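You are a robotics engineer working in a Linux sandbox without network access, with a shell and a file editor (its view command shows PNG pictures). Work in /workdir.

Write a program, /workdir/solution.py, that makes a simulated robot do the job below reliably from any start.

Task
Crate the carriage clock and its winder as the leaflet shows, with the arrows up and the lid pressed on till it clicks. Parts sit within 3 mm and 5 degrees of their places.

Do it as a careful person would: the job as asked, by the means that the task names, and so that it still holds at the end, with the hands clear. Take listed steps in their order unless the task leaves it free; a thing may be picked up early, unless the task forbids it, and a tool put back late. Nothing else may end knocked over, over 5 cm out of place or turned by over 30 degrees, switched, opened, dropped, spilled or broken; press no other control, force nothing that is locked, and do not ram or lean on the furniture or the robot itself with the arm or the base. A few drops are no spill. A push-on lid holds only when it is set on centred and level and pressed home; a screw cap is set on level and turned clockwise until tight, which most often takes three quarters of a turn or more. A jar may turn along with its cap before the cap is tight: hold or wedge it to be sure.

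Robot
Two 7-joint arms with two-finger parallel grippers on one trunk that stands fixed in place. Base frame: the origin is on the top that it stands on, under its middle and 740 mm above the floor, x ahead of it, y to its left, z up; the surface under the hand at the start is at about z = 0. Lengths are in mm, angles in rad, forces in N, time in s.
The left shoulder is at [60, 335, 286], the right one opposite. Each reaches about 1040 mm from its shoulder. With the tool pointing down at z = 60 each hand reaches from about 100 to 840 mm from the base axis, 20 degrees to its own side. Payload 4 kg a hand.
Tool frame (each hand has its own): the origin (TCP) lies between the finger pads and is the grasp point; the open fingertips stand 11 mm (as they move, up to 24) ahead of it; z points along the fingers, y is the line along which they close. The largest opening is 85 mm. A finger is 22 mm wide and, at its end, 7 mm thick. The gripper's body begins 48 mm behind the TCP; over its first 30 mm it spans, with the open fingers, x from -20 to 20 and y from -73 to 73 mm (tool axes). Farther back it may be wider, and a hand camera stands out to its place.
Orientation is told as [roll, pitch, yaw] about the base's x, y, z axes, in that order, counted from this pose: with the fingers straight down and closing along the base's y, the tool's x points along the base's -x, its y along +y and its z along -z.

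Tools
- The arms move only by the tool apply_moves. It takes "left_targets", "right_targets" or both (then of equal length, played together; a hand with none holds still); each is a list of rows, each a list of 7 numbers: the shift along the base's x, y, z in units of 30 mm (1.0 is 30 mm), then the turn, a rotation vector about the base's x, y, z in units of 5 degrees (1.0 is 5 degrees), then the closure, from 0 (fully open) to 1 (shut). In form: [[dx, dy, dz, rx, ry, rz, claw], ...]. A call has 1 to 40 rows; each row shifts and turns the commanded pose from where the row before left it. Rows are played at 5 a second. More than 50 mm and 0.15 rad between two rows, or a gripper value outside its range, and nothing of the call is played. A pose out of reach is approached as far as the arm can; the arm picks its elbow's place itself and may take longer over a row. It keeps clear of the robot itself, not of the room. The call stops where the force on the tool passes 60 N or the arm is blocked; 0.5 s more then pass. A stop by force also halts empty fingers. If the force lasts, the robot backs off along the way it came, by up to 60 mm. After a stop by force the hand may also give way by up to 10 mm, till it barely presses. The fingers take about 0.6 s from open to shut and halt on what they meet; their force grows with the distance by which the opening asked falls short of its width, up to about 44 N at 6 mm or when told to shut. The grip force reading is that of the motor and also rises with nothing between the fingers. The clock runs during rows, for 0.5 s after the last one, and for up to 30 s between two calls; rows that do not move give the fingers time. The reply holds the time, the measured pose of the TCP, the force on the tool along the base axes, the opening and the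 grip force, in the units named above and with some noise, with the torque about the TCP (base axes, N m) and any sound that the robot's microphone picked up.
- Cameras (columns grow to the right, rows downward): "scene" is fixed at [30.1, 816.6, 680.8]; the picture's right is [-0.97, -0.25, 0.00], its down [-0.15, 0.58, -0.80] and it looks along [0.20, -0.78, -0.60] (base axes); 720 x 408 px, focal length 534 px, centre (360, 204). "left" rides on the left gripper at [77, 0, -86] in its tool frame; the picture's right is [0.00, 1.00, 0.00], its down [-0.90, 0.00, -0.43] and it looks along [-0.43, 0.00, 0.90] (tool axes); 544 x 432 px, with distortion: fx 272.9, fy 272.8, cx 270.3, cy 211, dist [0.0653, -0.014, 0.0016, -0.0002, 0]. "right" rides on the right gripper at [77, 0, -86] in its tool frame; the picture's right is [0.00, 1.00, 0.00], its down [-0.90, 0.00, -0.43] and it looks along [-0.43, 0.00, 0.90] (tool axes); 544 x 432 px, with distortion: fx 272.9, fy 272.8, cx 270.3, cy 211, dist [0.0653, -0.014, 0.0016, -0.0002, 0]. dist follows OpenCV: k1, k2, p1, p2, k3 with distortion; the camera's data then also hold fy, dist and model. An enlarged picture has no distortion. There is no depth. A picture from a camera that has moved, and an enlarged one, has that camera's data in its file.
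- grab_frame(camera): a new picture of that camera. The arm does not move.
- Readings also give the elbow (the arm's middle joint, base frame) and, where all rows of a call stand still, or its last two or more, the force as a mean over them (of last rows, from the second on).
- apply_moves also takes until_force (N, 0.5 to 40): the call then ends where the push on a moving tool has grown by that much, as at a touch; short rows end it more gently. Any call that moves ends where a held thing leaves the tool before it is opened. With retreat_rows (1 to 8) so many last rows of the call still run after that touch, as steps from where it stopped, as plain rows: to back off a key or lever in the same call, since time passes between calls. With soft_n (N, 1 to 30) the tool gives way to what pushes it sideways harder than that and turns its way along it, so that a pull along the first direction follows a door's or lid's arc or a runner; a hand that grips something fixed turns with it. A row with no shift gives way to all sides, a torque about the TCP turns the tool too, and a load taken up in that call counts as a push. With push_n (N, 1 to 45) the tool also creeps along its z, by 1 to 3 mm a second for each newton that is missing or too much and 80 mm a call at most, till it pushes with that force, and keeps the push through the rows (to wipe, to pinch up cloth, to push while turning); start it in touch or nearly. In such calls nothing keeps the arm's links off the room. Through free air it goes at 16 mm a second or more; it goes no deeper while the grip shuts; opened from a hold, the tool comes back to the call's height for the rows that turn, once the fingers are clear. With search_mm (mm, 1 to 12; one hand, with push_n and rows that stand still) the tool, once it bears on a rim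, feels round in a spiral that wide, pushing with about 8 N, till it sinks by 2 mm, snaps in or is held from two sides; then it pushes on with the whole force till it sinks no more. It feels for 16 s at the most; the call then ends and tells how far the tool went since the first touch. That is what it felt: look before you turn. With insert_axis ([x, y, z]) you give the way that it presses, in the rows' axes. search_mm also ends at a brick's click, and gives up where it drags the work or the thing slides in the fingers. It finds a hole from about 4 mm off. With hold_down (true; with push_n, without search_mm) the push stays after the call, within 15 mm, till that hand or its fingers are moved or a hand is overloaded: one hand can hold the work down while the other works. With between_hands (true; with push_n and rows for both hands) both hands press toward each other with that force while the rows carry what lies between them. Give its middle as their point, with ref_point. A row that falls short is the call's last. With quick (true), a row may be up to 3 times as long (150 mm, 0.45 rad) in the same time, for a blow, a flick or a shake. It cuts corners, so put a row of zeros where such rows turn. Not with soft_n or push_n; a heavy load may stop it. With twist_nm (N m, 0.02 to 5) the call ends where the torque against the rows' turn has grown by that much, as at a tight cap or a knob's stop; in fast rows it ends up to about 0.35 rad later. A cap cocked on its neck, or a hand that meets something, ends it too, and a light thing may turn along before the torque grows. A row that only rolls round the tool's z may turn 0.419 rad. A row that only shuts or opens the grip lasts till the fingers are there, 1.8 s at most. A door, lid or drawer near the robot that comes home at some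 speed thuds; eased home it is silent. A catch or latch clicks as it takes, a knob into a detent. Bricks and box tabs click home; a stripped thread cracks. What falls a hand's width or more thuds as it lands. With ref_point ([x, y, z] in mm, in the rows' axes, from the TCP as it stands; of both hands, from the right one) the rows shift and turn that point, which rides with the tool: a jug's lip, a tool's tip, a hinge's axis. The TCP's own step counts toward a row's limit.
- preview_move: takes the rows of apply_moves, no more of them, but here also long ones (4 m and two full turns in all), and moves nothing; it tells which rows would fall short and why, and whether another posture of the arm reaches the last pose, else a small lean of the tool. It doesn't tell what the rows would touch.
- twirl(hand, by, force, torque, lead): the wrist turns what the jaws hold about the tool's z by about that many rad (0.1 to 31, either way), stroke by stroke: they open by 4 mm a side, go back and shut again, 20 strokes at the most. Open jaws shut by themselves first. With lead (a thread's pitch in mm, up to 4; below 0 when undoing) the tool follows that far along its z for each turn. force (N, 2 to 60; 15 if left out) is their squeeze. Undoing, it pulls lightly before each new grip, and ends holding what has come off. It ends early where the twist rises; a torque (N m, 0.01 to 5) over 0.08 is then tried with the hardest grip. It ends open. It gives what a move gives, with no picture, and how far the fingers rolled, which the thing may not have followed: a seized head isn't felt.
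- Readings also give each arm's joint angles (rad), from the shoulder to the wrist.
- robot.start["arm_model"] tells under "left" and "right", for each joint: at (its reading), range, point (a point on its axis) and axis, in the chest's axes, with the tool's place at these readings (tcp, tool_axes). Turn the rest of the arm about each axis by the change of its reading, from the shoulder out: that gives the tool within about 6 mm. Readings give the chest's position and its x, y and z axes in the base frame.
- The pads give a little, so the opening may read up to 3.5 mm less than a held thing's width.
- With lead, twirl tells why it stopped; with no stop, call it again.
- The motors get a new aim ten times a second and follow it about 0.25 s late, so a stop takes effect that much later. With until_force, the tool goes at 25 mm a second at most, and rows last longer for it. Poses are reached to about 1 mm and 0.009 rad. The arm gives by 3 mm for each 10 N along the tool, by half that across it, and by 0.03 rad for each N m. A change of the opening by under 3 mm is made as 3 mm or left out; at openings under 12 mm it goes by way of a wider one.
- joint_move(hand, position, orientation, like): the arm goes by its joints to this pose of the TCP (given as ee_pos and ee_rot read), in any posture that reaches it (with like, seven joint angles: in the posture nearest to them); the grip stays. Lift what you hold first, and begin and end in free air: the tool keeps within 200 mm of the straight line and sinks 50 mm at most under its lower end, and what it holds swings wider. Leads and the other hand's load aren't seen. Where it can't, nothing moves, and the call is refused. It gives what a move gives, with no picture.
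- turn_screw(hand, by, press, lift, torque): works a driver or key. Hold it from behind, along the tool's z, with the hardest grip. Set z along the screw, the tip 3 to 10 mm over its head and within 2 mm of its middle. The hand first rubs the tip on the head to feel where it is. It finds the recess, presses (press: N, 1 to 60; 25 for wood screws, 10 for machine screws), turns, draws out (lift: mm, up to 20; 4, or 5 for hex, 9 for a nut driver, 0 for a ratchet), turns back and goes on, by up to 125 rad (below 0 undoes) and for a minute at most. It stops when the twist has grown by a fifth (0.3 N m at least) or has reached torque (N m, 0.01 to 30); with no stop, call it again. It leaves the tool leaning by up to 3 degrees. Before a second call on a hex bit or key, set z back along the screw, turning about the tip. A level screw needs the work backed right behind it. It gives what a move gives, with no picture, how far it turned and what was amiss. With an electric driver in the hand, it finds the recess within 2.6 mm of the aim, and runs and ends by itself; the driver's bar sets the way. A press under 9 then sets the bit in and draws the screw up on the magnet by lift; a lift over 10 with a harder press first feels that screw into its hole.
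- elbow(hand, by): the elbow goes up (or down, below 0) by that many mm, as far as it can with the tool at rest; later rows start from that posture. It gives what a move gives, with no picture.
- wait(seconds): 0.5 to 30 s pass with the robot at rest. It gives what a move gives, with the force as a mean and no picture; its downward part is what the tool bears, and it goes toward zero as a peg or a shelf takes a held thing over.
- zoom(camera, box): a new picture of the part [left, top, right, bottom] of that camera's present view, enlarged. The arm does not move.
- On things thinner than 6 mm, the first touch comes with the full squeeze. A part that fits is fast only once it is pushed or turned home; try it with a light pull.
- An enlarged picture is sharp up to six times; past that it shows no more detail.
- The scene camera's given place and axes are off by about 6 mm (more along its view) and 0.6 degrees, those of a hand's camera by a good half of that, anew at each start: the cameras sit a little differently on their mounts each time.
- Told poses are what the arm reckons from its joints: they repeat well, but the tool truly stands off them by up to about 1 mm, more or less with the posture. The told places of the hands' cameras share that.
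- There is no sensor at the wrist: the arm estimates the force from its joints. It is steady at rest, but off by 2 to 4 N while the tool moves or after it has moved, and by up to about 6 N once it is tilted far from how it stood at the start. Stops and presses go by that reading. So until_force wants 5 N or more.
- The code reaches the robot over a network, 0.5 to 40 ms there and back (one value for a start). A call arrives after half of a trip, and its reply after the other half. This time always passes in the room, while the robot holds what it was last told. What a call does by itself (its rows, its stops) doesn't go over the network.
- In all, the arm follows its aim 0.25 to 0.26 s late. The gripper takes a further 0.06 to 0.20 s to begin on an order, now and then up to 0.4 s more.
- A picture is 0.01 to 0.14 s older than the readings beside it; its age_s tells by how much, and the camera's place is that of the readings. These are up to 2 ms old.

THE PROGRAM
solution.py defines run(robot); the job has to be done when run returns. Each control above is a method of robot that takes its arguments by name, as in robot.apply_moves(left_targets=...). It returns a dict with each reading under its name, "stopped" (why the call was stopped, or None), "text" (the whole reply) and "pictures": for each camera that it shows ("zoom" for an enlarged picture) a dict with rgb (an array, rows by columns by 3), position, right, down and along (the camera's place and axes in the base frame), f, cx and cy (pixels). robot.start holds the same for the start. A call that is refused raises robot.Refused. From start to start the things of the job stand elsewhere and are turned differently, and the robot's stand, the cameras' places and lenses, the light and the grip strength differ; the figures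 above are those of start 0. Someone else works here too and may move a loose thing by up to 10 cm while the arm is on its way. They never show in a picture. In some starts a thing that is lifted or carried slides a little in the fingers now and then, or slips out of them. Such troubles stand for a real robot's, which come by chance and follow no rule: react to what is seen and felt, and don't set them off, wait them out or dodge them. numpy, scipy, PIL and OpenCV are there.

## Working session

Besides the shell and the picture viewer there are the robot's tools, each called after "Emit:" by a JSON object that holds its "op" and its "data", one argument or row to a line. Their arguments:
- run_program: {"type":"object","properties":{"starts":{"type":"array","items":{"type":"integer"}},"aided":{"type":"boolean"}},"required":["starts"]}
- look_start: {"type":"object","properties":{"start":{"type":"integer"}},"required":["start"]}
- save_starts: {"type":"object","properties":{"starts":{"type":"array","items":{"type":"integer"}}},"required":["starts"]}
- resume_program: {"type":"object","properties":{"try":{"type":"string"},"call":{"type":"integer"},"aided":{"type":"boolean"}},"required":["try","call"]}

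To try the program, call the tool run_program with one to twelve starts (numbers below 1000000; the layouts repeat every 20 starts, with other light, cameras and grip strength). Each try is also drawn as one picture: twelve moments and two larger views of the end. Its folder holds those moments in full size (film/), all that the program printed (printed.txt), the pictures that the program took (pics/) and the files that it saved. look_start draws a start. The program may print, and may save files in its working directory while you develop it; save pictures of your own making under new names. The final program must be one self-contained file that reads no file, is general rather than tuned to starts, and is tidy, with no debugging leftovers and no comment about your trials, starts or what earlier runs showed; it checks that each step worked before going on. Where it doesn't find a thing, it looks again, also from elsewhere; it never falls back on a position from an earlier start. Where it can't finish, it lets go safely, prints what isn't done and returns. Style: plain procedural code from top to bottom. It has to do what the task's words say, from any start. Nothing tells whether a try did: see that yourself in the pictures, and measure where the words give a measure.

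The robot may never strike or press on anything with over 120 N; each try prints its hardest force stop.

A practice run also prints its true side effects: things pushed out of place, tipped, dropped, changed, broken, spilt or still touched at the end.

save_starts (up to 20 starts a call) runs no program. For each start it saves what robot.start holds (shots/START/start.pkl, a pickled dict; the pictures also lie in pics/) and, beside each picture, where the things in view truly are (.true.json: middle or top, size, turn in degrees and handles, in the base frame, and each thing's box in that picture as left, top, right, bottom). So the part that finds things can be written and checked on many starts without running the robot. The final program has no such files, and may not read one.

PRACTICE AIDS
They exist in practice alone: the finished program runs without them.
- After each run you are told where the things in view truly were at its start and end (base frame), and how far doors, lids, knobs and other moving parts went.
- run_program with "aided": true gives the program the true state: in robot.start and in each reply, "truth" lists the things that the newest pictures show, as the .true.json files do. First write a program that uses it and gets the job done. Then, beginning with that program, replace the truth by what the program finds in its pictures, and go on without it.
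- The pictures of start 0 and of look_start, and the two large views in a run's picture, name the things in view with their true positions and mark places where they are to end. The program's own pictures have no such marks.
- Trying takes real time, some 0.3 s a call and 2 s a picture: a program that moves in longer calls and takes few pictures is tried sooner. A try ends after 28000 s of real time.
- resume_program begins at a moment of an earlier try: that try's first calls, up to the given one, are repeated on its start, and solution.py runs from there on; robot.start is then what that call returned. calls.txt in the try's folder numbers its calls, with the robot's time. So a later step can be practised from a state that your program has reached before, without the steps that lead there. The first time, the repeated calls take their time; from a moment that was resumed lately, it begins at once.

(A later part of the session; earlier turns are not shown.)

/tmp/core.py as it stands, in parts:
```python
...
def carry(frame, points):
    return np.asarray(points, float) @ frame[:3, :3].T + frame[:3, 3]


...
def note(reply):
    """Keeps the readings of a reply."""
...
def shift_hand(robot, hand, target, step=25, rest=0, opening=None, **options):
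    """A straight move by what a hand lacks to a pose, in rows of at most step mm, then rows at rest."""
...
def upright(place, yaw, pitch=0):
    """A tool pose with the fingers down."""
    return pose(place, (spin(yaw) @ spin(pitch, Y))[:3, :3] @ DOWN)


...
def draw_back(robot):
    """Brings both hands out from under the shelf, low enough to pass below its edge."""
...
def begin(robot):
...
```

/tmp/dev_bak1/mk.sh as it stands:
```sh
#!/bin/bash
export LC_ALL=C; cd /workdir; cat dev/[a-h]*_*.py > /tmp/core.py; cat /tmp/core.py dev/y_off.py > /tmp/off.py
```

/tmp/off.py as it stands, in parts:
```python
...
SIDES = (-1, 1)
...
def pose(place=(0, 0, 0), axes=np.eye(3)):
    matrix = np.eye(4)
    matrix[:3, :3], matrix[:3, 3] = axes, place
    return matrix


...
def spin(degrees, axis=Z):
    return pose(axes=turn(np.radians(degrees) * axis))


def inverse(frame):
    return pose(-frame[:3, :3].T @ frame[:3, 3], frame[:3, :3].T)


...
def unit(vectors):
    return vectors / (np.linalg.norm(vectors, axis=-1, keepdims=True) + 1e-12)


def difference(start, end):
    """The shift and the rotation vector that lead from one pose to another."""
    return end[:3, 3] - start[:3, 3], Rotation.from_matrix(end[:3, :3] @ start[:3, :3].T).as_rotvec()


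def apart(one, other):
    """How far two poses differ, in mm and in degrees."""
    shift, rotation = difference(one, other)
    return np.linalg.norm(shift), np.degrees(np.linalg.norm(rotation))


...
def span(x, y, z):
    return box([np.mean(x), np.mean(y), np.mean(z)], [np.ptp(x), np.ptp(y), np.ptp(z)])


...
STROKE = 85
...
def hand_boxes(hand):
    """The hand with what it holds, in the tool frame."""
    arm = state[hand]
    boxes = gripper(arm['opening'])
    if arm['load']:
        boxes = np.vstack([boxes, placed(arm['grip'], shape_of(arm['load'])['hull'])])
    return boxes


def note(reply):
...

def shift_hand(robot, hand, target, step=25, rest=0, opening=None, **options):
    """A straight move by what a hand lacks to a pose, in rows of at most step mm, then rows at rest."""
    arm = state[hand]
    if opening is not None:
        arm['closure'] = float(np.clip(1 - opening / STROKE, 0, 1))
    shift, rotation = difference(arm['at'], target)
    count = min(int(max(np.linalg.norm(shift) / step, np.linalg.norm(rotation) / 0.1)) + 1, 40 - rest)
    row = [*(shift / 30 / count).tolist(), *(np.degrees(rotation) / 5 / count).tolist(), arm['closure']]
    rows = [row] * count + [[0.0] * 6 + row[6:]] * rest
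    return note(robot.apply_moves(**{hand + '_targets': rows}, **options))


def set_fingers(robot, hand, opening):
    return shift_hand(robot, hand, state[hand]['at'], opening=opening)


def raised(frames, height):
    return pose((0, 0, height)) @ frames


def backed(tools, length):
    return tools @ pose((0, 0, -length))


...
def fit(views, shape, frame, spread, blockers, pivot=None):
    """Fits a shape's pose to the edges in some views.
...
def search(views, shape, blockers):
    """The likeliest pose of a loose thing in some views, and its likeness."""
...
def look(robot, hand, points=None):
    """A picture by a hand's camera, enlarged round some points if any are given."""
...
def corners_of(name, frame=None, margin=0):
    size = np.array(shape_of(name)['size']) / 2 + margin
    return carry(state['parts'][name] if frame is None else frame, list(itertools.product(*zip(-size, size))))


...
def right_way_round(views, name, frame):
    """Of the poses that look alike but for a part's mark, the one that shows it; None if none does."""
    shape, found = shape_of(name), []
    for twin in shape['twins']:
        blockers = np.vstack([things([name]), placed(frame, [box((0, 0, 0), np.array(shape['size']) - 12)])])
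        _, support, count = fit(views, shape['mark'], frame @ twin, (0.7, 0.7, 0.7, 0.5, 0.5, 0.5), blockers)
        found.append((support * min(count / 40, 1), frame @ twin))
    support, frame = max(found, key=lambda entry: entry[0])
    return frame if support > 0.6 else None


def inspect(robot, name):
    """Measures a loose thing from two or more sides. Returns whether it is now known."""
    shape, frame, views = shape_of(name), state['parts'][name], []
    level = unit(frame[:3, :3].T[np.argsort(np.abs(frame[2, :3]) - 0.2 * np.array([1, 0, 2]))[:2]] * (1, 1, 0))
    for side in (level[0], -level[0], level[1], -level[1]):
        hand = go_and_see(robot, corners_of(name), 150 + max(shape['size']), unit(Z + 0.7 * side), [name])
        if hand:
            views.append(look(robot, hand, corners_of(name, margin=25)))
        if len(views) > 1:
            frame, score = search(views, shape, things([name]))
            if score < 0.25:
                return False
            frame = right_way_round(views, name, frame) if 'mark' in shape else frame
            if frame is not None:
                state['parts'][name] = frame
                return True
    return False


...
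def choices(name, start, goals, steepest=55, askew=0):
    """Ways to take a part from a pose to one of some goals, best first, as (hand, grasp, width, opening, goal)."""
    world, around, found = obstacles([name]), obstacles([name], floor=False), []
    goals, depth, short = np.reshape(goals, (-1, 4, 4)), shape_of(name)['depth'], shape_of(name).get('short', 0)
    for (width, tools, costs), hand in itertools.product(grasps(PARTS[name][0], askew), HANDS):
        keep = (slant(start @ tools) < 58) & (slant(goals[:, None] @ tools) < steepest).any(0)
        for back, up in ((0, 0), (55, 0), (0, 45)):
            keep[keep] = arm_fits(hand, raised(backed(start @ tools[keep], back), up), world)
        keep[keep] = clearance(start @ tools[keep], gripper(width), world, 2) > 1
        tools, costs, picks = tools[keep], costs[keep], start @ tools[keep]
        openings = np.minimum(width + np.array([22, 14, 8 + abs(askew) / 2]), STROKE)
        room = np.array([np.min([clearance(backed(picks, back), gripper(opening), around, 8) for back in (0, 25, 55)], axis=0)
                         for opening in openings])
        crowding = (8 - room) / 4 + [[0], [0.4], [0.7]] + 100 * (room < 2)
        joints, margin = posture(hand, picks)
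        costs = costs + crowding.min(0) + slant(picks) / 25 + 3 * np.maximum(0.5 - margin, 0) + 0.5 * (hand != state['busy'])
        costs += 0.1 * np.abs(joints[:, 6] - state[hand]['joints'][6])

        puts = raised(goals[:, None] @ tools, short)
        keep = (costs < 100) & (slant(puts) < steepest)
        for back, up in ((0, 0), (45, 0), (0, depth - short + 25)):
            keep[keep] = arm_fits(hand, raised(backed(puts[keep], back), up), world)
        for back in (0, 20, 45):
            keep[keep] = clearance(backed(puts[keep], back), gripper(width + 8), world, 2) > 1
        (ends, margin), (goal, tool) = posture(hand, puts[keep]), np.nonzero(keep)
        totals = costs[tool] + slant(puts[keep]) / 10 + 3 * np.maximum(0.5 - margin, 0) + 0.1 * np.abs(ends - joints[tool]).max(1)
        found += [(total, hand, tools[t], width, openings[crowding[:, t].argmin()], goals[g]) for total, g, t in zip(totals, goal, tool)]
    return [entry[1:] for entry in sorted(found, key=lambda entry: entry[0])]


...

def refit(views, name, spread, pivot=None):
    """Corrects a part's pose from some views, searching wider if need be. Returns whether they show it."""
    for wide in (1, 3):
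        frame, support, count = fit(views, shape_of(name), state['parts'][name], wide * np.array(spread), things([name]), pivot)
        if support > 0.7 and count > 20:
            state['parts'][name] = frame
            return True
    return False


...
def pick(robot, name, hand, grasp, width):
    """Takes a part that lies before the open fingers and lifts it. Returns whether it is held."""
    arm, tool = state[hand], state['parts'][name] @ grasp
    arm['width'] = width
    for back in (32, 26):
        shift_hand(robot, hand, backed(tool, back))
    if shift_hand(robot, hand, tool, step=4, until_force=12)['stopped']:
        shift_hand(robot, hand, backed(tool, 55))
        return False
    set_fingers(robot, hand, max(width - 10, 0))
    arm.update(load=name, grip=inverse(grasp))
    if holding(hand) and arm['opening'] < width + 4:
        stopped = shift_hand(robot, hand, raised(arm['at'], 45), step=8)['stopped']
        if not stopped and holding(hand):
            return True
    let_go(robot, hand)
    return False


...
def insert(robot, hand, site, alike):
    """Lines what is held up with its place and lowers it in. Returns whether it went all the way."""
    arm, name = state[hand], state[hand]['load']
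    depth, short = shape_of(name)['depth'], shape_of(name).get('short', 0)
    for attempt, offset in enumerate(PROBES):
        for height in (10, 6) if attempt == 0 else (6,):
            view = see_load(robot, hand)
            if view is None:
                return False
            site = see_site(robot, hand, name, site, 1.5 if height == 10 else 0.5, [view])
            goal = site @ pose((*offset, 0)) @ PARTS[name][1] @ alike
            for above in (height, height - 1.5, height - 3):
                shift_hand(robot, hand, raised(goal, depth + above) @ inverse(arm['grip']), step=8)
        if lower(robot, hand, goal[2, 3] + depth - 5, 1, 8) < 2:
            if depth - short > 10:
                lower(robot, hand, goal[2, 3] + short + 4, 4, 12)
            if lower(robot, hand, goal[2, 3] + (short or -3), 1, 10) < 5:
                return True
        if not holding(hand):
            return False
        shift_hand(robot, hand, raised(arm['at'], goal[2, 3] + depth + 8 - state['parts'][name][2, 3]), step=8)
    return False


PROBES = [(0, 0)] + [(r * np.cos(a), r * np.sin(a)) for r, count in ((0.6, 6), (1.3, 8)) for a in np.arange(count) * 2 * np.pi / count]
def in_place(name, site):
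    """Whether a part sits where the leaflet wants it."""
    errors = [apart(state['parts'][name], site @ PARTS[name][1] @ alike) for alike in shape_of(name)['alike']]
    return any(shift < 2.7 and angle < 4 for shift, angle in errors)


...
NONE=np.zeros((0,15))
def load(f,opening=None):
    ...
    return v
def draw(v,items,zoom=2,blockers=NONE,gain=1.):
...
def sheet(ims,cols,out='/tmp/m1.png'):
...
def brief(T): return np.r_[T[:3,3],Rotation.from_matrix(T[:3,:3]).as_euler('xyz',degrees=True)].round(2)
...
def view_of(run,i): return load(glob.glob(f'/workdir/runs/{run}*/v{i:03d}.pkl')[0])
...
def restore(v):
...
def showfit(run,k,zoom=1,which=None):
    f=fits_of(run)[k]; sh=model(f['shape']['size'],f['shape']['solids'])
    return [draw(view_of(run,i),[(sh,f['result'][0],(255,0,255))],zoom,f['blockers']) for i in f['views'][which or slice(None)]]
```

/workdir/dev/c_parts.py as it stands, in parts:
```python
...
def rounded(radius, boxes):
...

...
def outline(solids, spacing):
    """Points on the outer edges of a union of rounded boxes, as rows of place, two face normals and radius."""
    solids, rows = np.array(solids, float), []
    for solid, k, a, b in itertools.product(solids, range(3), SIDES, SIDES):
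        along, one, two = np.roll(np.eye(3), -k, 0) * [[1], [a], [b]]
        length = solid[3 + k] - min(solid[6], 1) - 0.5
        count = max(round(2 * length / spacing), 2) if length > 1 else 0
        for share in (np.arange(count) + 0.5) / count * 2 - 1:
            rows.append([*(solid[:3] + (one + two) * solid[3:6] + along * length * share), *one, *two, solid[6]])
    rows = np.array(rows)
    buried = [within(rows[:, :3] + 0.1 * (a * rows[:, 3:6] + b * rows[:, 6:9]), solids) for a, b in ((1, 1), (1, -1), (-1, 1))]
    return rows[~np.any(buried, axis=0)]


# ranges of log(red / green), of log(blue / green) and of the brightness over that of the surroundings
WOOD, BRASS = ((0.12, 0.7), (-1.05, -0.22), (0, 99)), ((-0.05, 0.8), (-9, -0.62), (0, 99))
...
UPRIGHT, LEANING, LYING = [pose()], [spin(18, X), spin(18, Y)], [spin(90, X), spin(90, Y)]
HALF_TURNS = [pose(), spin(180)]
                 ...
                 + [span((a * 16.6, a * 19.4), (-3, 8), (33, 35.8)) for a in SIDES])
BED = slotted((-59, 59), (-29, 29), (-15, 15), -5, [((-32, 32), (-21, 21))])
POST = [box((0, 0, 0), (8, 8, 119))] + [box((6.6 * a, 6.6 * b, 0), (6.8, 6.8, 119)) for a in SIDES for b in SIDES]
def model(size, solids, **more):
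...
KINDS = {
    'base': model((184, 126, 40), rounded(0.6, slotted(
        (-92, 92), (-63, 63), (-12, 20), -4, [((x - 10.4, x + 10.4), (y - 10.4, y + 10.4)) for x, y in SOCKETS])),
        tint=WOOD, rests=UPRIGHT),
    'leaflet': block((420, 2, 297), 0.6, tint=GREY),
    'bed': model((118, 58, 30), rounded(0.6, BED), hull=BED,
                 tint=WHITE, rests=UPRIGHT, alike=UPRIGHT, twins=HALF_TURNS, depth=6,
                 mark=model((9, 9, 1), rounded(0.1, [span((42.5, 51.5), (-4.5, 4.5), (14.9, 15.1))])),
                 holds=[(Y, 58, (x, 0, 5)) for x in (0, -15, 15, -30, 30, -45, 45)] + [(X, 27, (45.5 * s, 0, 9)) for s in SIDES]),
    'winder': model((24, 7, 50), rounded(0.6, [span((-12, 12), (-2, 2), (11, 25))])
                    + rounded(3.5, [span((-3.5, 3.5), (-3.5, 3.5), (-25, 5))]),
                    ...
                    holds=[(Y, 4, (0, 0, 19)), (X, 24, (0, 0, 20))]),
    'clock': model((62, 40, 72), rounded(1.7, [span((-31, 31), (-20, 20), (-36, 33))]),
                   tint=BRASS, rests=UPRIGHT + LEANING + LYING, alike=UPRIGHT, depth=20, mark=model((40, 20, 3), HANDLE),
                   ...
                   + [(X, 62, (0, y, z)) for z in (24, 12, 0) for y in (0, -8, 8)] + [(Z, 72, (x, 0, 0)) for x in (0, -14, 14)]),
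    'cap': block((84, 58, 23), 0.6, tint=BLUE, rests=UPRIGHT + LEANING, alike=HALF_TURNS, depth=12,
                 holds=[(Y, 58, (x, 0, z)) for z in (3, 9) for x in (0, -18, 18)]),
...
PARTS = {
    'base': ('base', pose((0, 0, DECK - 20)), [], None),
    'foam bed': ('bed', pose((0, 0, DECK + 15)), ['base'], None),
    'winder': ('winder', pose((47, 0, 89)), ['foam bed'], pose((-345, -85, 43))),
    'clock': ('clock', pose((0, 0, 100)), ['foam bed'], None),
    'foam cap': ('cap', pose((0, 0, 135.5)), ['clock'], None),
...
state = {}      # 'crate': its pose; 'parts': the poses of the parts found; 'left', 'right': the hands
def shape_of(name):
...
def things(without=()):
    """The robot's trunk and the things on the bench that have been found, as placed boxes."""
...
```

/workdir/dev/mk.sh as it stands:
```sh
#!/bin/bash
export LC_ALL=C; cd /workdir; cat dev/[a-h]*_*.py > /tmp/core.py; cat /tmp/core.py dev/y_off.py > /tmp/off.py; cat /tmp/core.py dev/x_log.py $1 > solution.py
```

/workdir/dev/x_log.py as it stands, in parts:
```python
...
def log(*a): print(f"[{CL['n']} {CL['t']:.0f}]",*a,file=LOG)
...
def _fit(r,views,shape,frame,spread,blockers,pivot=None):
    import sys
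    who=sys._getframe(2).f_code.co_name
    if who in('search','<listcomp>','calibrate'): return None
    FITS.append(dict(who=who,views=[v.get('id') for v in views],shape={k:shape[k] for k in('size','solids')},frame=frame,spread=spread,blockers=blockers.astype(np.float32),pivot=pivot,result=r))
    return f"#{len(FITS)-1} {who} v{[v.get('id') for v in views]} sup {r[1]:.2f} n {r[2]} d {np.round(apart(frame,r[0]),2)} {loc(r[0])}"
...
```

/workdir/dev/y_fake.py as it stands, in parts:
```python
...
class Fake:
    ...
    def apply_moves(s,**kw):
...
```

View /tmp/m1.png

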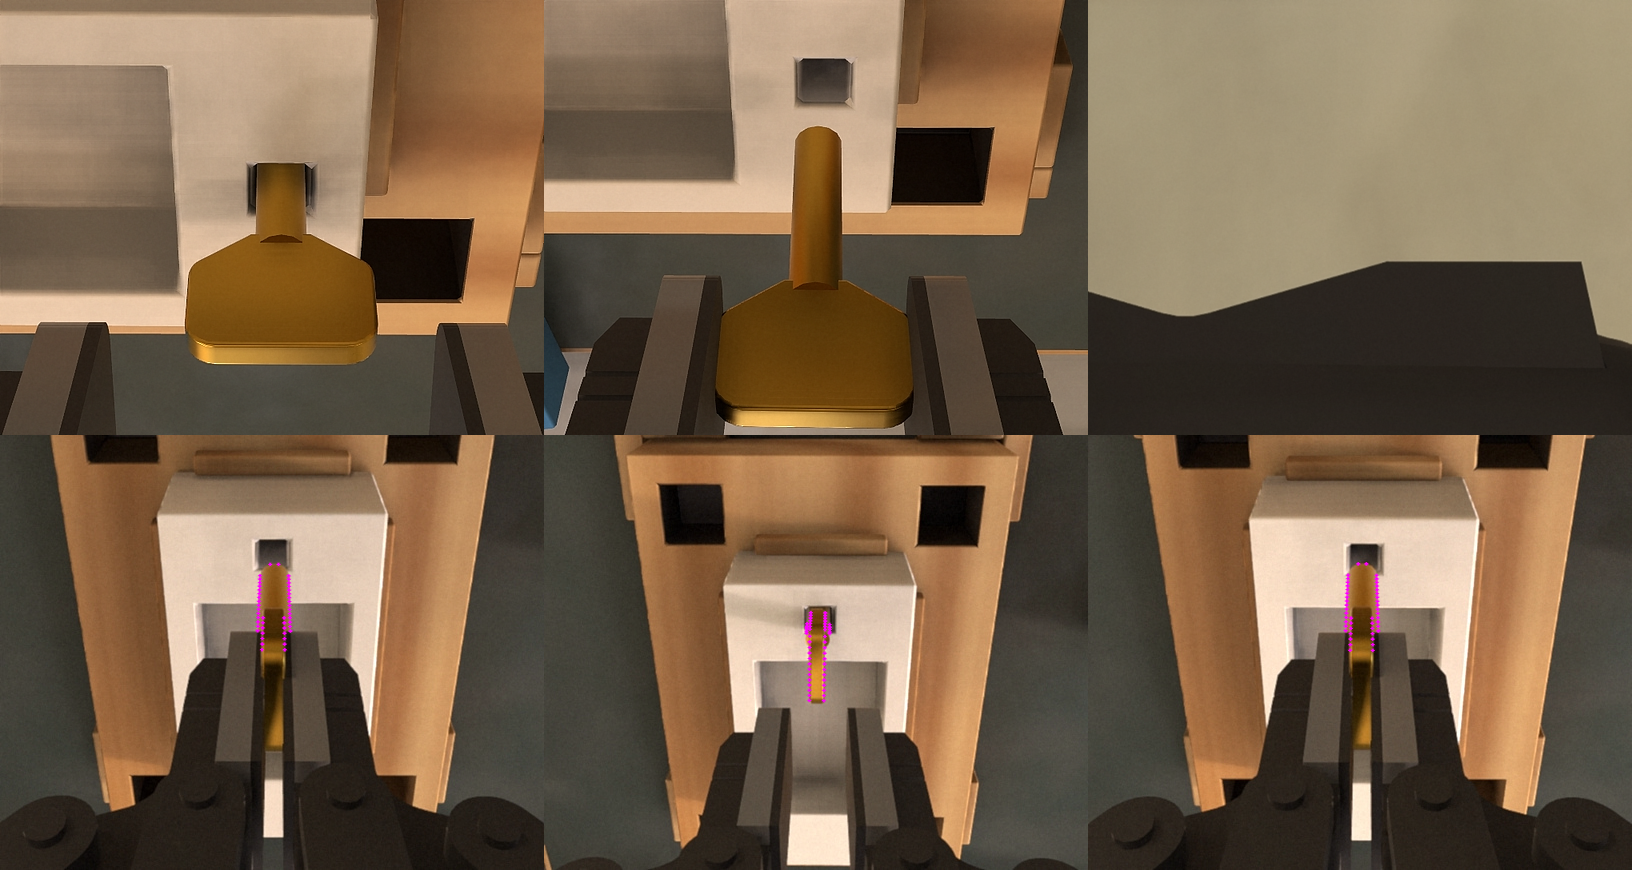

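```bash
cd /workdir; cat > /tmp/exp1.py <<'E'
def run(robot):
    begin(robot); draw_back(robot); h='left'; a=state[h]; R=[]
    rng=np.random.default_rng(1)
    def tip(T): return carry(T,(0,0,100))
    def rel(d,r=(0,0,0),n=1,rest=0):
        row=[*(np.array(d)/30/n).tolist(),*(np.degrees(r)/5/n).tolist(),0.]
        note(robot.apply_moves(left_targets=[row]*n+[[0.]*7]*rest)); return a['at'].copy()
    D={}
    for k,(p,yaw) in enumerate((((280,120,270),0),((270,60,265),90))):
        T=upright(p,yaw); shift_hand(robot,h,T); T0=a['at'].copy()
        for ax in (0,1):
            D[f'stair{k}{ax}']=[a['at'].copy()]+[rel(np.eye(3)[ax]*.25*s) for s in [1]*10+[-1]*10]
        D[f'vert{k}']=[a['at'].copy()]
        for i in range(4): rel((0,0,10),n=2); D[f'vert{k}'].append(rel((0,0,-10),n=5))
        D[f'diag{k}']=[]
        for i in range(8):
            rel((4,4,8),(.02,.02,.02),2); D[f'diag{k}'].append(rel(np.array((-4,-4,-8))+np.array((.25,-.25,0))*(i>2),(-.02,-.02,-.02),4))
        D[f'down{k}']=[a['at'].copy()]+[rel((0,0,-2),n=2) for i in range(6)]
        D[f'rest{k}']=[a['at'].copy()]+[rel((0,0,0),rest=5) for i in range(3)]
    pickle.dump(D,open('D.pkl','wb'))
E
bash dev/mk.sh /tmp/exp1.py
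```

```text
(no output)
```

Emit:
{"op": "run_program", "data": {
  "starts": [49],
  "aided": true
}}

```text
start 49: the program ran to its end; ended at 148 s after 152 calls; force stops 0; side effects: none; picture: runs/016_start49/film.png
truly, at the start (base frame, mm): foam bed middle [269.0, 308.0, 29.0], turned -4.0 degrees; carriage clock middle [311.0, 415.0, 50.0], turned 90.0 degrees; clock winder middle [200.0, 475.0, 43.0], turned -90.0 degrees; foam cap middle [132.0, 84.0, 26.0], turned -104.0 degrees; corner post middle [385.0, 300.0, 78.0], turned -90.0 degrees; corner post middle [385.0, 365.0, 78.0], turned -90.0 degrees; corner post middle [385.0, 430.0, 78.0], turned -90.0 degrees; corner post middle [385.0, 495.0, 78.0], turned -90.0 degrees; long panel middle [400.0, -80.0, 61.0], turned -90.0 degrees; short panel middle [400.0, -225.0, 61.0], turned -90.0 degrees; long panel middle [345.0, -80.0, 61.0], turned -90.0 degrees; short panel middle [345.0, -225.0, 61.0], turned -90.0 degrees; crate lid middle [135.0, -178.0, 31.0], turned 20.0 degrees; crate base middle [285.0, 130.0, 37.0], turned -90.0 degrees; crate leaflet middle [562.0, 140.0, 133.0], turned -91.0 degrees; crate job board middle [285.0, 130.0, 15.0], turned -90.0 degrees
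truly, at the end (base frame, mm): foam bed middle [269.0, 308.0, 29.0], turned -4.0 degrees; carriage clock middle [311.0, 415.0, 50.0], turned 90.0 degrees; foam cap middle [132.0, 84.0, 26.0], turned -104.0 degrees; corner post middle [385.0, 300.0, 78.0], turned -90.0 degrees; corner post middle [385.0, 365.0, 78.0], turned -90.0 degrees; corner post middle [385.0, 430.0, 78.0], turned -90.0 degrees; corner post middle [385.0, 495.0, 78.0], turned -90.0 degrees; long panel middle [400.0, -80.0, 61.0], turned -90.0 degrees; short panel middle [400.0, -225.0, 61.0], turned -90.0 degrees; long panel middle [345.0, -80.0, 61.0], turned -90.0 degrees; short panel middle [345.0, -225.0, 61.0], turned -90.0 degrees; crate lid middle [135.0, -178.0, 31.0], turned 20.0 degrees; crate base middle [285.0, 130.0, 37.0], turned -90.0 degrees; crate job board middle [285.0, 130.0, 15.0], turned -90.0 degrees; crate leaflet middle [562.0, 140.0, 133.0], turned -91.0 degrees
```

```bash
cd /workdir; cat > /tmp/t7.py <<'E'
exec(open('/tmp/off.py').read())
D=pickle.load(open(glob.glob('/workdir/runs/016*/D.pkl')[0],'rb'))
for k,L in D.items():
    P=np.array([T[:3,3] for T in L]); Q=np.array([carry(T,(0,0,100)) for T in L]); P-=P[0]; Q-=Q[0]
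    f=lambda v:' '.join(f'{x:.1f}' for x in v)
    print(k,'\n  x',f(P[:,0]),'| tip',f(Q[:,0]),'\n  y',f(P[:,1]),'| tip',f(Q[:,1]))
E
python /tmp/t7.py
```

```text
stair00 
  x 0.0 0.0 0.0 0.6 0.6 0.6 0.6 1.3 1.3 1.3 2.0 2.1 2.1 1.5 1.5 1.5 0.7 0.8 0.8 0.8 0.8 | tip 0.0 0.0 0.0 0.8 0.8 0.8 0.8 1.3 1.3 1.3 2.0 2.1 2.1 1.5 1.5 1.5 0.9 0.8 0.8 0.8 0.8 
  y 0.0 -0.1 -0.1 -0.9 -1.0 -1.0 -1.0 0.1 0.1 0.0 -0.9 -0.8 -0.8 -0.1 -0.1 -0.1 -0.8 -0.8 -0.8 -0.8 -0.8 | tip 0.0 -0.1 -0.1 -0.8 -1.0 -1.0 -1.0 0.1 0.2 0.0 -0.9 -0.8 -0.8 -0.1 -0.1 -0.1 -0.7 -0.8 -0.8 -0.8 -0.8
stair01 
  x 0.0 -0.7 -0.7 -0.7 -0.7 -0.7 -0.7 -0.7 -0.6 -0.6 -0.6 -0.6 -0.6 -0.6 -0.6 -0.6 -0.6 -0.6 -0.8 -0.9 -0.8 | tip 0.0 -0.7 -0.7 -0.7 -0.7 -0.7 -0.7 -0.7 -0.4 -0.6 -0.6 -0.6 -0.6 -0.6 -0.6 -0.6 -0.6 -0.6 -0.6 -0.9 -0.8 
  y 0.0 0.9 0.9 0.9 0.9 0.9 0.9 1.8 1.6 1.6 1.6 1.6 1.6 1.6 1.6 1.6 1.6 1.6 0.1 0.1 0.1 | tip 0.0 0.9 0.9 0.9 0.9 0.9 0.9 1.8 1.7 1.6 1.6 1.6 1.6 1.6 1.6 1.6 1.6 1.6 0.2 0.1 0.1
vert0 
  x 0.0 0.4 0.1 0.2 0.4 | tip 0.0 0.4 0.1 0.2 0.4 
  y 0.0 0.3 0.3 0.3 0.3 | tip 0.0 0.4 0.4 0.4 0.4
diag0 
  x 0.0 0.5 0.9 1.4 0.9 2.2 2.4 2.3 | tip 0.0 0.7 1.1 1.6 1.1 2.1 2.6 2.5 
  y 0.0 -0.1 -0.2 -0.4 -0.8 -1.9 -1.8 -1.9 | tip 0.0 -0.2 -0.9 -0.9 -1.5 -2.4 -2.7 -2.6
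down0 
  x 0.0 0.9 0.9 0.4 0.3 0.3 0.3 | tip 0.0 0.9 0.9 0.4 0.3 0.3 0.3 
  y 0.0 -0.5 -0.6 0.1 -0.1 -0.4 -0.4 | tip 0.0 -0.5 -0.6 0.1 -0.1 -0.4 -0.4
rest0 
  x 0.0 0.0 0.0 0.0 | tip 0.0 -0.0 0.0 0.0 
  y 0.0 0.0 0.0 0.0 | tip 0.0 0.0 0.0 0.0
stair10 
  x 0.0 0.1 0.1 0.1 0.1 0.9 0.9 0.9 0.9 0.9 0.9 0.8 0.9 0.9 0.8 0.5 0.4 0.6 -1.0 -0.8 -0.7 | tip 0.0 0.1 0.1 0.1 0.1 0.9 0.6 0.5 0.5 0.5 0.5 0.4 0.5 0.5 0.4 0.1 -0.0 0.3 -1.4 -1.3 -1.1 
  y 0.0 0.2 0.2 0.2 0.2 0.7 0.4 0.5 0.5 0.5 0.5 0.5 0.6 0.5 0.2 0.0 -0.1 -0.1 0.0 0.3 0.2 | tip 0.0 0.2 0.2 0.2 0.2 0.7 0.4 0.3 0.3 0.3 0.3 0.3 0.4 0.3 0.0 -0.2 -0.3 -0.1 -0.2 0.2 0.0
stair11 
  x 0.0 -0.1 -0.1 -0.1 0.4 0.4 0.4 0.4 -0.4 -0.3 -0.3 -0.3 -0.3 -0.3 -0.3 -0.3 0.5 0.4 0.4 0.4 -0.3 | tip 0.0 -0.1 0.0 0.0 0.5 0.5 0.5 0.5 -0.3 -0.2 -0.2 -0.2 -0.2 -0.2 -0.2 -0.2 0.6 0.5 0.5 0.5 -0.2 
  y 0.0 -0.1 0.1 -0.1 0.9 0.8 0.8 0.8 1.7 1.6 1.6 1.6 1.6 1.6 1.6 1.6 0.8 0.8 0.8 0.8 0.2 | tip 0.0 -0.1 0.2 0.0 1.0 0.9 0.9 0.9 1.8 1.7 1.7 1.7 1.7 1.7 1.7 1.7 0.9 0.9 0.9 0.9 0.3
vert1 
  x 0.0 0.2 0.3 1.0 -0.2 | tip 0.0 0.2 0.2 1.0 -0.3 
  y 0.0 0.3 -0.1 -0.3 0.0 | tip 0.0 0.2 -0.2 -0.6 -0.1
diag1 
  x 0.0 0.1 0.3 0.6 0.1 0.4 0.9 0.5 | tip 0.0 -0.0 0.3 0.5 -0.2 0.3 1.0 0.9 
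  y 0.0 -0.2 0.4 -0.1 -1.0 -2.1 -2.5 -3.2 | tip 0.0 -0.2 0.4 -0.2 -1.0 -2.6 -2.6 -3.8
down1 
  x 0.0 0.1 -0.2 0.8 0.9 1.0 0.9 | tip 0.0 0.1 -0.3 0.8 0.9 1.0 0.9 
  y 0.0 0.0 0.0 0.4 0.2 0.4 0.0 | tip 0.0 0.0 0.1 0.4 0.2 0.4 0.0
rest1 
  x 0.0 0.0 0.0 0.0 | tip 0.0 0.0 0.0 0.0 
  y 0.0 0.0 0.0 0.0 | tip 0.0 0.0 0.0 0.0
```

```bash
cd /workdir; cat > /tmp/exp1.py <<'E'
def run(robot):
    begin(robot); draw_back(robot); h='left'; a=state[h]; R=[]
    rng=np.random.default_rng(1); aim=np.zeros(3)
    def row(d,r=(0,0,0)): return [*(np.array(d)/30).tolist(),*(np.degrees(r)/5).tolist(),0.]
    Z0=row((0,0,0)); D={}
    for k,(p,yaw) in enumerate((((280,120,270),0),((270,60,265),90))):
        T=upright(p,yaw); shift_hand(robot,h,T); aim=np.zeros(3)
        for name,d,r,n in (('diag1',(8,8,10),(.03,.03,.03),1),('lat1',(4,4,2),(0,0,0),1),('v10',(0,0,10),(0,0,0),1),('v4',(0,0,4),(0,0,0),1),('vslow',(0,0,6),(0,0,0),6),('dslow',(4,4,6),(0,0,0),6)):
            L=D[f'{name}_{k}']=[]
            for i in range(12):
                new=rng.normal(0,1,3); d=np.array(d,float); r=np.array(r,float)
                note(robot.apply_moves(left_targets=[row(d+new-aim,r),Z0,Z0]+[row(-d/n,-r/n)]*n)); aim=new
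                L.append(np.r_[a['at'][:3,3]-aim-p,carry(a['at'],(0,0,100))-aim-p+(0,0,100)])
    pickle.dump(D,open('D.pkl','wb'))
E
bash dev/mk.sh /tmp/exp1.py
```

```text
(no output)
```

Emit:
{"op": "run_program", "data": {
  "starts": [49],
  "aided": true
}}

```text
start 49: the program ran to its end; ended at 246 s after 150 calls; force stops 0; side effects: none; picture: runs/017_start49/film.png
truly, at the start (base frame, mm): foam bed middle [269.0, 308.0, 29.0], turned -4.0 degrees; carriage clock middle [311.0, 415.0, 50.0], turned 90.0 degrees; clock winder middle [200.0, 475.0, 43.0], turned -90.0 degrees; foam cap middle [132.0, 84.0, 26.0], turned -104.0 degrees; corner post middle [385.0, 300.0, 78.0], turned -90.0 degrees; corner post middle [385.0, 365.0, 78.0], turned -90.0 degrees; corner post middle [385.0, 430.0, 78.0], turned -90.0 degrees; corner post middle [385.0, 495.0, 78.0], turned -90.0 degrees; long panel middle [400.0, -80.0, 61.0], turned -90.0 degrees; short panel middle [400.0, -225.0, 61.0], turned -90.0 degrees; long panel middle [345.0, -80.0, 61.0], turned -90.0 degrees; short panel middle [345.0, -225.0, 61.0], turned -90.0 degrees; crate lid middle [135.0, -178.0, 31.0], turned 20.0 degrees; crate base middle [285.0, 130.0, 37.0], turned -90.0 degrees; crate leaflet middle [562.0, 140.0, 133.0], turned -91.0 degrees; crate job board middle [285.0, 130.0, 15.0], turned -90.0 degrees
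truly, at the end (base frame, mm): foam bed middle [269.0, 308.0, 29.0], turned -4.0 degrees; carriage clock middle [311.0, 415.0, 50.0], turned 90.0 degrees; clock winder middle [200.0, 475.0, 43.0], turned -90.0 degrees; foam cap middle [132.0, 84.0, 26.0], turned -104.0 degrees; corner post middle [385.0, 300.0, 78.0], turned -90.0 degrees; corner post middle [385.0, 365.0, 78.0], turned -90.0 degrees; corner post middle [385.0, 430.0, 78.0], turned -90.0 degrees; corner post middle [385.0, 495.0, 78.0], turned -90.0 degrees; long panel middle [400.0, -80.0, 61.0], turned -90.0 degrees; short panel middle [400.0, -225.0, 61.0], turned -90.0 degrees; long panel middle [345.0, -80.0, 61.0], turned -90.0 degrees; short panel middle [345.0, -225.0, 61.0], turned -90.0 degrees; crate lid middle [135.0, -178.0, 31.0], turned 20.0 degrees; crate base middle [285.0, 130.0, 37.0], turned -90.0 degrees; crate job board middle [285.0, 130.0, 15.0], turned -90.0 degrees; crate leaflet middle [562.0, 140.0, 133.0], turned -91.0 degrees
```

```bash
cd /workdir; cat > /tmp/t7.py <<'E'
exec(open('/tmp/off.py').read())
D=pickle.load(open(glob.glob('/workdir/runs/017*/D.pkl')[0],'rb'))
for k,L in D.items():
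    L=np.array(L); print(k,'mean',L.mean(0)[:5],'std',L.std(0)[:5])
E
python /tmp/t7.py
```

```text
diag1_0 mean [0.4  0.92 0.96 0.22 1.02] std [0.24 0.24 0.29 0.22 0.3 ]
lat1_0 mean [0.36 0.29 0.64 0.06 0.29] std [0.22 0.23 0.29 0.22 0.23]
v10_0 mean [0.64 0.42 0.79 0.34 0.4 ] std [0.21 0.26 0.28 0.21 0.27]
v4_0 mean [0.45 0.31 0.72 0.15 0.31] std [0.18 0.23 0.21 0.18 0.23]
vslow_0 mean [0.72 0.32 0.7  0.42 0.32] std [0.22 0.18 0.21 0.22 0.18]
dslow_0 mean [-0.92 -1.07  0.7  -1.22 -1.07] std [0.69 0.69 0.27 0.69 0.69]
diag1_1 mean [ 6.79 32.5   5.24  5.11 34.04] std [0.74 0.93 0.33 0.6  1.27]
lat1_1 mean [ 7.87 33.83  5.86  5.99 35.56] std [0.3  0.5  0.32 0.33 0.5 ]
v10_1 mean [ 8.1  34.17  5.75  6.13 35.87] std [0.22 0.24 0.24 0.23 0.26]
v4_1 mean [ 7.7  34.14  5.87  5.74 35.85] std [0.23 0.24 0.34 0.22 0.22]
vslow_1 mean [ 7.8  33.89  6.1   5.89 35.63] std [0.24 0.19 0.23 0.24 0.19]
dslow_1 mean [ 6.59 33.1   6.34  4.69 34.86] std [0.48 0.51 0.47 0.48 0.51]
```

```bash
cd /workdir; python - <<'E'
p='dev/c_parts.py'; s=open(p).read()
s=s.replace('''        length = solid[3 + k] - min(solid[6], 1) - 0.5
        count = max(round(2 * length / spacing), 2) if length > 1 else 0
''','''        length = solid[3 + k] - solid[6] - 0.5
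        count = max(round(2 * length / spacing), 2) if length > 1 else 0
''')
s=s.replace('''# ranges of log(red''','''def rim(corners, normal, spacing):
    """Edge points like those of outline round a flat, convex face."""
    rows, corners = [], np.array(corners, float)
    for start, end in zip(corners, np.roll(corners, 1, 0)):
        outward = unit(np.cross(end - start, normal))
        outward *= np.sign(outward @ (start - corners.mean(0)))
        count = max(round(np.linalg.norm(end - start) / spacing), 1)
        rows += [[*(start + (end - start) * (k + 0.5) / count), *normal, *outward, 0.3] for k in range(count)]
    return np.array(rows)


# ranges of log(red''')
s=s.replace('''BED = slotted''','''BOW = [(x * s, z) for s in SIDES for x, z in [(4, 5), (12, 11), (12, 22), (9, 25)][::s]]
SHAFT = rounded(3.5, [span((-3.5, 3.5), (-3.5, 3.5), (-28, 8))])
BED = slotted''')
a=s.index("    'winder': model("); b=s.index("    'clock': model(")
s=s[:a]+'''    'winder': model((24, 7, 50), rounded(0, [span((-11.5, 11.5), (-2, 2), (11, 22)), span((-2.4, 2.4), (-2.4, 2.4), (-25, 5))]),
                    edges=np.vstack([outline(SHAFT, 1.5)] + [rim([(x, 2 * s, z) for x, z in BOW], s * Y, 1.5) for s in SIDES]
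                                    + [rim([(3.5 * np.cos(a), 3.5 * np.sin(a), -25) for a in np.arange(0, 6.2, 0.3)], -Z, 1)]),
                    hull=[span((-12, 12), (-2, 2), (5, 25)), span((-3.5, 3.5), (-3.5, 3.5), (-25, 5))],
                    tint=BRASS, rests=LYING[:1], alike=HALF_TURNS, depth=20,
                    holds=[(X, 24, (0, 0, 20)), (X, 24, (0, 0, 23)), (Y, 4, (0, 0, 21))]),
'''+s[b:]
s=s.replace("twins=HALF_TURNS, depth=6,","twins=HALF_TURNS, depth=6, soft=True,").replace("alike=HALF_TURNS, depth=12,","alike=HALF_TURNS, depth=12, soft=True,")
open(p,'w').write(s)

p='dev/d_arm.py'; s=open(p).read()
a=s.index("def shift_hand("); b=s.index("def set_fingers(")
s=s[:a]+'''def play(robot, hand, steps, **options):
    """Plays steps, each a shift and a rotation vector, with the fingers as they were last set."""
    rows = [[*(shift / 30).tolist(), *(np.degrees(rotation) / 5).tolist(), state[hand]['closure']] for shift, rotation in steps]
    return note(robot.apply_moves(**{hand + '_targets': rows}, **options))


def shift_hand(robot, hand, target, step=25, **options):
    """A straight move by what a hand lacks to a pose, in rows of at most step mm."""
    shift, rotation = difference(state[hand]['at'], target)
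    count = min(int(max(np.linalg.norm(shift) / step, np.linalg.norm(rotation) / 0.1)) + 1, 40)
    return play(robot, hand, [(shift / count, rotation / count)] * count, **options)


def steer(robot, hand, target, tip=(0, 0, 0)):
    """Brings a hand to a pose, and a point that it carries closely so.

    The joints ignore very small orders, so each correction ends with a short way down.
    """
    if max(apart(state[hand]['at'], target)) > 5:
        shift_hand(robot, hand, target, step=10)
    for gain in (1, 0.8, 0.6, 0.6):
        shift, rotation = difference(state[hand]['at'], target)
        miss = carry(target, tip) - carry(state[hand]['at'], tip)
        if np.linalg.norm(miss * (1, 1, 0.3)) < 0.3 and np.linalg.norm(rotation) < 0.005:
            break
        play(robot, hand, [(gain * shift + 4 * Z, gain * rotation.clip(-0.08, 0.08)), (0 * Z, 0 * Z), (-4 * Z, 0 * Z)])


'''+s[b:]
s=s.replace('''    return shift_hand(robot, hand, state[hand]['at'], opening=opening)
''','''    closure = float(np.clip(1 - opening / STROKE, 0, 1))
    if closure != state[hand]['closure']:
        state[hand]['closure'] = closure
        play(robot, hand, [(0 * Z, 0 * Z)])
''')
open(p,'w').write(s)

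p='dev/f_look.py'; s=open(p).read()
a=s.index("    shape, found = shape_of(name), []\n    for twin"); b=s.index("def inspect(")
s=s[:a]+'''    shape, blockers, found = shape_of(name), things([name]), []
    for twin in shape['twins']:
        turned, body, _ = fit(views, shape, frame @ twin, (1.5, 1.5, 1.5, 0.7, 0.7, 0.7), blockers)
        facing = [view for view in views if unit(view['at'][:3, 3] - turned[:3, 3]) @ turned[:3, 2] > 0.45]
        _, mark, count = fit(facing, shape['mark'], turned, (0.4, 0.4, 0.4, 0.3, 0.3, 0.3), blockers)
        found.append((body * mark * min(count / 40, 1), turned))
    support, frame = max(found, key=lambda entry: entry[0])
    return frame if support > 0.6 else None


'''+s[b:]
open(p,'w').write(s)

p='dev/g_plan.py'; s=open(p).read()
s=s.replace('''        found += [(total, hand''','''        totals += 8 * np.maximum(puts[keep][:, 2, 0], 0) * (width < 30)       # the camera would look down on it end on
        found += [(total, hand''')
open(p,'w').write(s)

p='dev/h_work.py'; s=open(p).read()
s=s.replace('''def refit(views, name, spread, pivot=None):''','''def refit(views, name, spread, pivot=None, shape=None):''')
s=s.replace("fit(views, shape_of(name), state['parts'][name], wide * np.array(spread), things([name]), pivot)","fit(views, shape or shape_of(name), state['parts'][name], wide * np.array(spread),\n                                    things([name]), pivot)")
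s=s.replace('''    arm = state[hand]
    view = look(robot, hand, corners_of(arm['load'], margin=10))
    if not refit([view], arm['load'], (1.5, 0.7, 1.5, 1, 2, 1), arm['at']):
''','''    arm = state[hand]
    view, shape = look(robot, hand, corners_of(arm['load'], margin=10)), shape_of(arm['load'])
    if 'soft' in shape:
        squash = 1 - np.abs(arm['grip'][1, :3]).round() * (arm['width'] - arm['opening']) / shape['size']
        shape = model(shape['size'], np.array(shape['solids']) * (*squash, *squash, 1))
    if not refit([view], arm['load'], (1.5, 0.7, 1.5, 1, 2, 1), arm['at'], shape):
''')
s=s.replace('''    for back in (32, 26):
        shift_hand(robot, hand, backed(tool, back))
''','''    steer(robot, hand, backed(tool, 32))
''')
s=s.replace('''            for above in (height, height - 1.5, height - 3):
                shift_hand(robot, hand, raised(goal, depth + above) @ inverse(arm['grip']), step=8)
''','''            steer(robot, hand, raised(goal, depth + height - 3) @ inverse(arm['grip']), carry(arm['grip'], foot))
''')
s=s.replace("    for attempt, offset in enumerate(PROBES):","    foot = -Z * shape_of(name)['size'][2] / 2\n    for attempt, offset in enumerate(PROBES):")
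s=s.replace("shift < 2.7 and angle < 4","shift < 4.5 and angle < 5")
open(p,'w').write(s)
p='dev/x_log.py'; s=open(p).read()
s=s.replace("for k in('size','solids')}","for k in('size','solids','edges')}")
s=s.replace("'calibrate'): return None","'calibrate') or who=='right_way_round' and (r[1]<.45 or shape['size'][2]>5): return None")
open(p,'w').write(s)
p='dev/y_off.py'; s=open(p).read()
s=s.replace("sh=model(f['shape']['size'],f['shape']['solids'])","sh=f['shape']")
open(p,'w').write(s)
E
bash dev/mk.sh; cat > /tmp/v4.py <<'E'
exec(open('/tmp/off.py').read())
ims=[]; C=pose((335,80,0))@spin(-90)
for f,F in (('winder_pre',C@PARTS['winder'][3]),('winder_done',C@PARTS['winder'][1]),('winder_hov',None)):
    v=load(f'/workdir/runs/009_start2/{f}.pkl'); v['hand']=NONE
    if F is None: F=raised(C@PARTS['winder'][1],v['tool'][2,3]-33-89)
    G,s,n=fit([v],KINDS['winder'],F,(3,3,3,1,1,1),NONE); print(brief(inverse(C)@G),s,n)
    ims.append(draw(v,[(KINDS['winder'],G,(255,0,255))],1))
sheet(ims,3)
V=[view_of('015_start49',i) for i in (60,61)]; restore(V[0]); F,s=search(V,KINDS['clock'],things(['clock'])); print(brief(right_way_round(V,'clock',F)))
E
python /tmp/v4.py
```

```text
[-345.39  -86.43   42.94   -0.85   -0.13   -0.1 ] 0.85893637 114
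[47.59 -1.65 88.9  -0.6  -0.11  0.32] 0.7632201 114
[ 46.3   -2.75 120.48   0.63  -0.64   0.22] 0.8947368 114
[309.42 414.33  51.59   2.77  -0.22  89.96]
```

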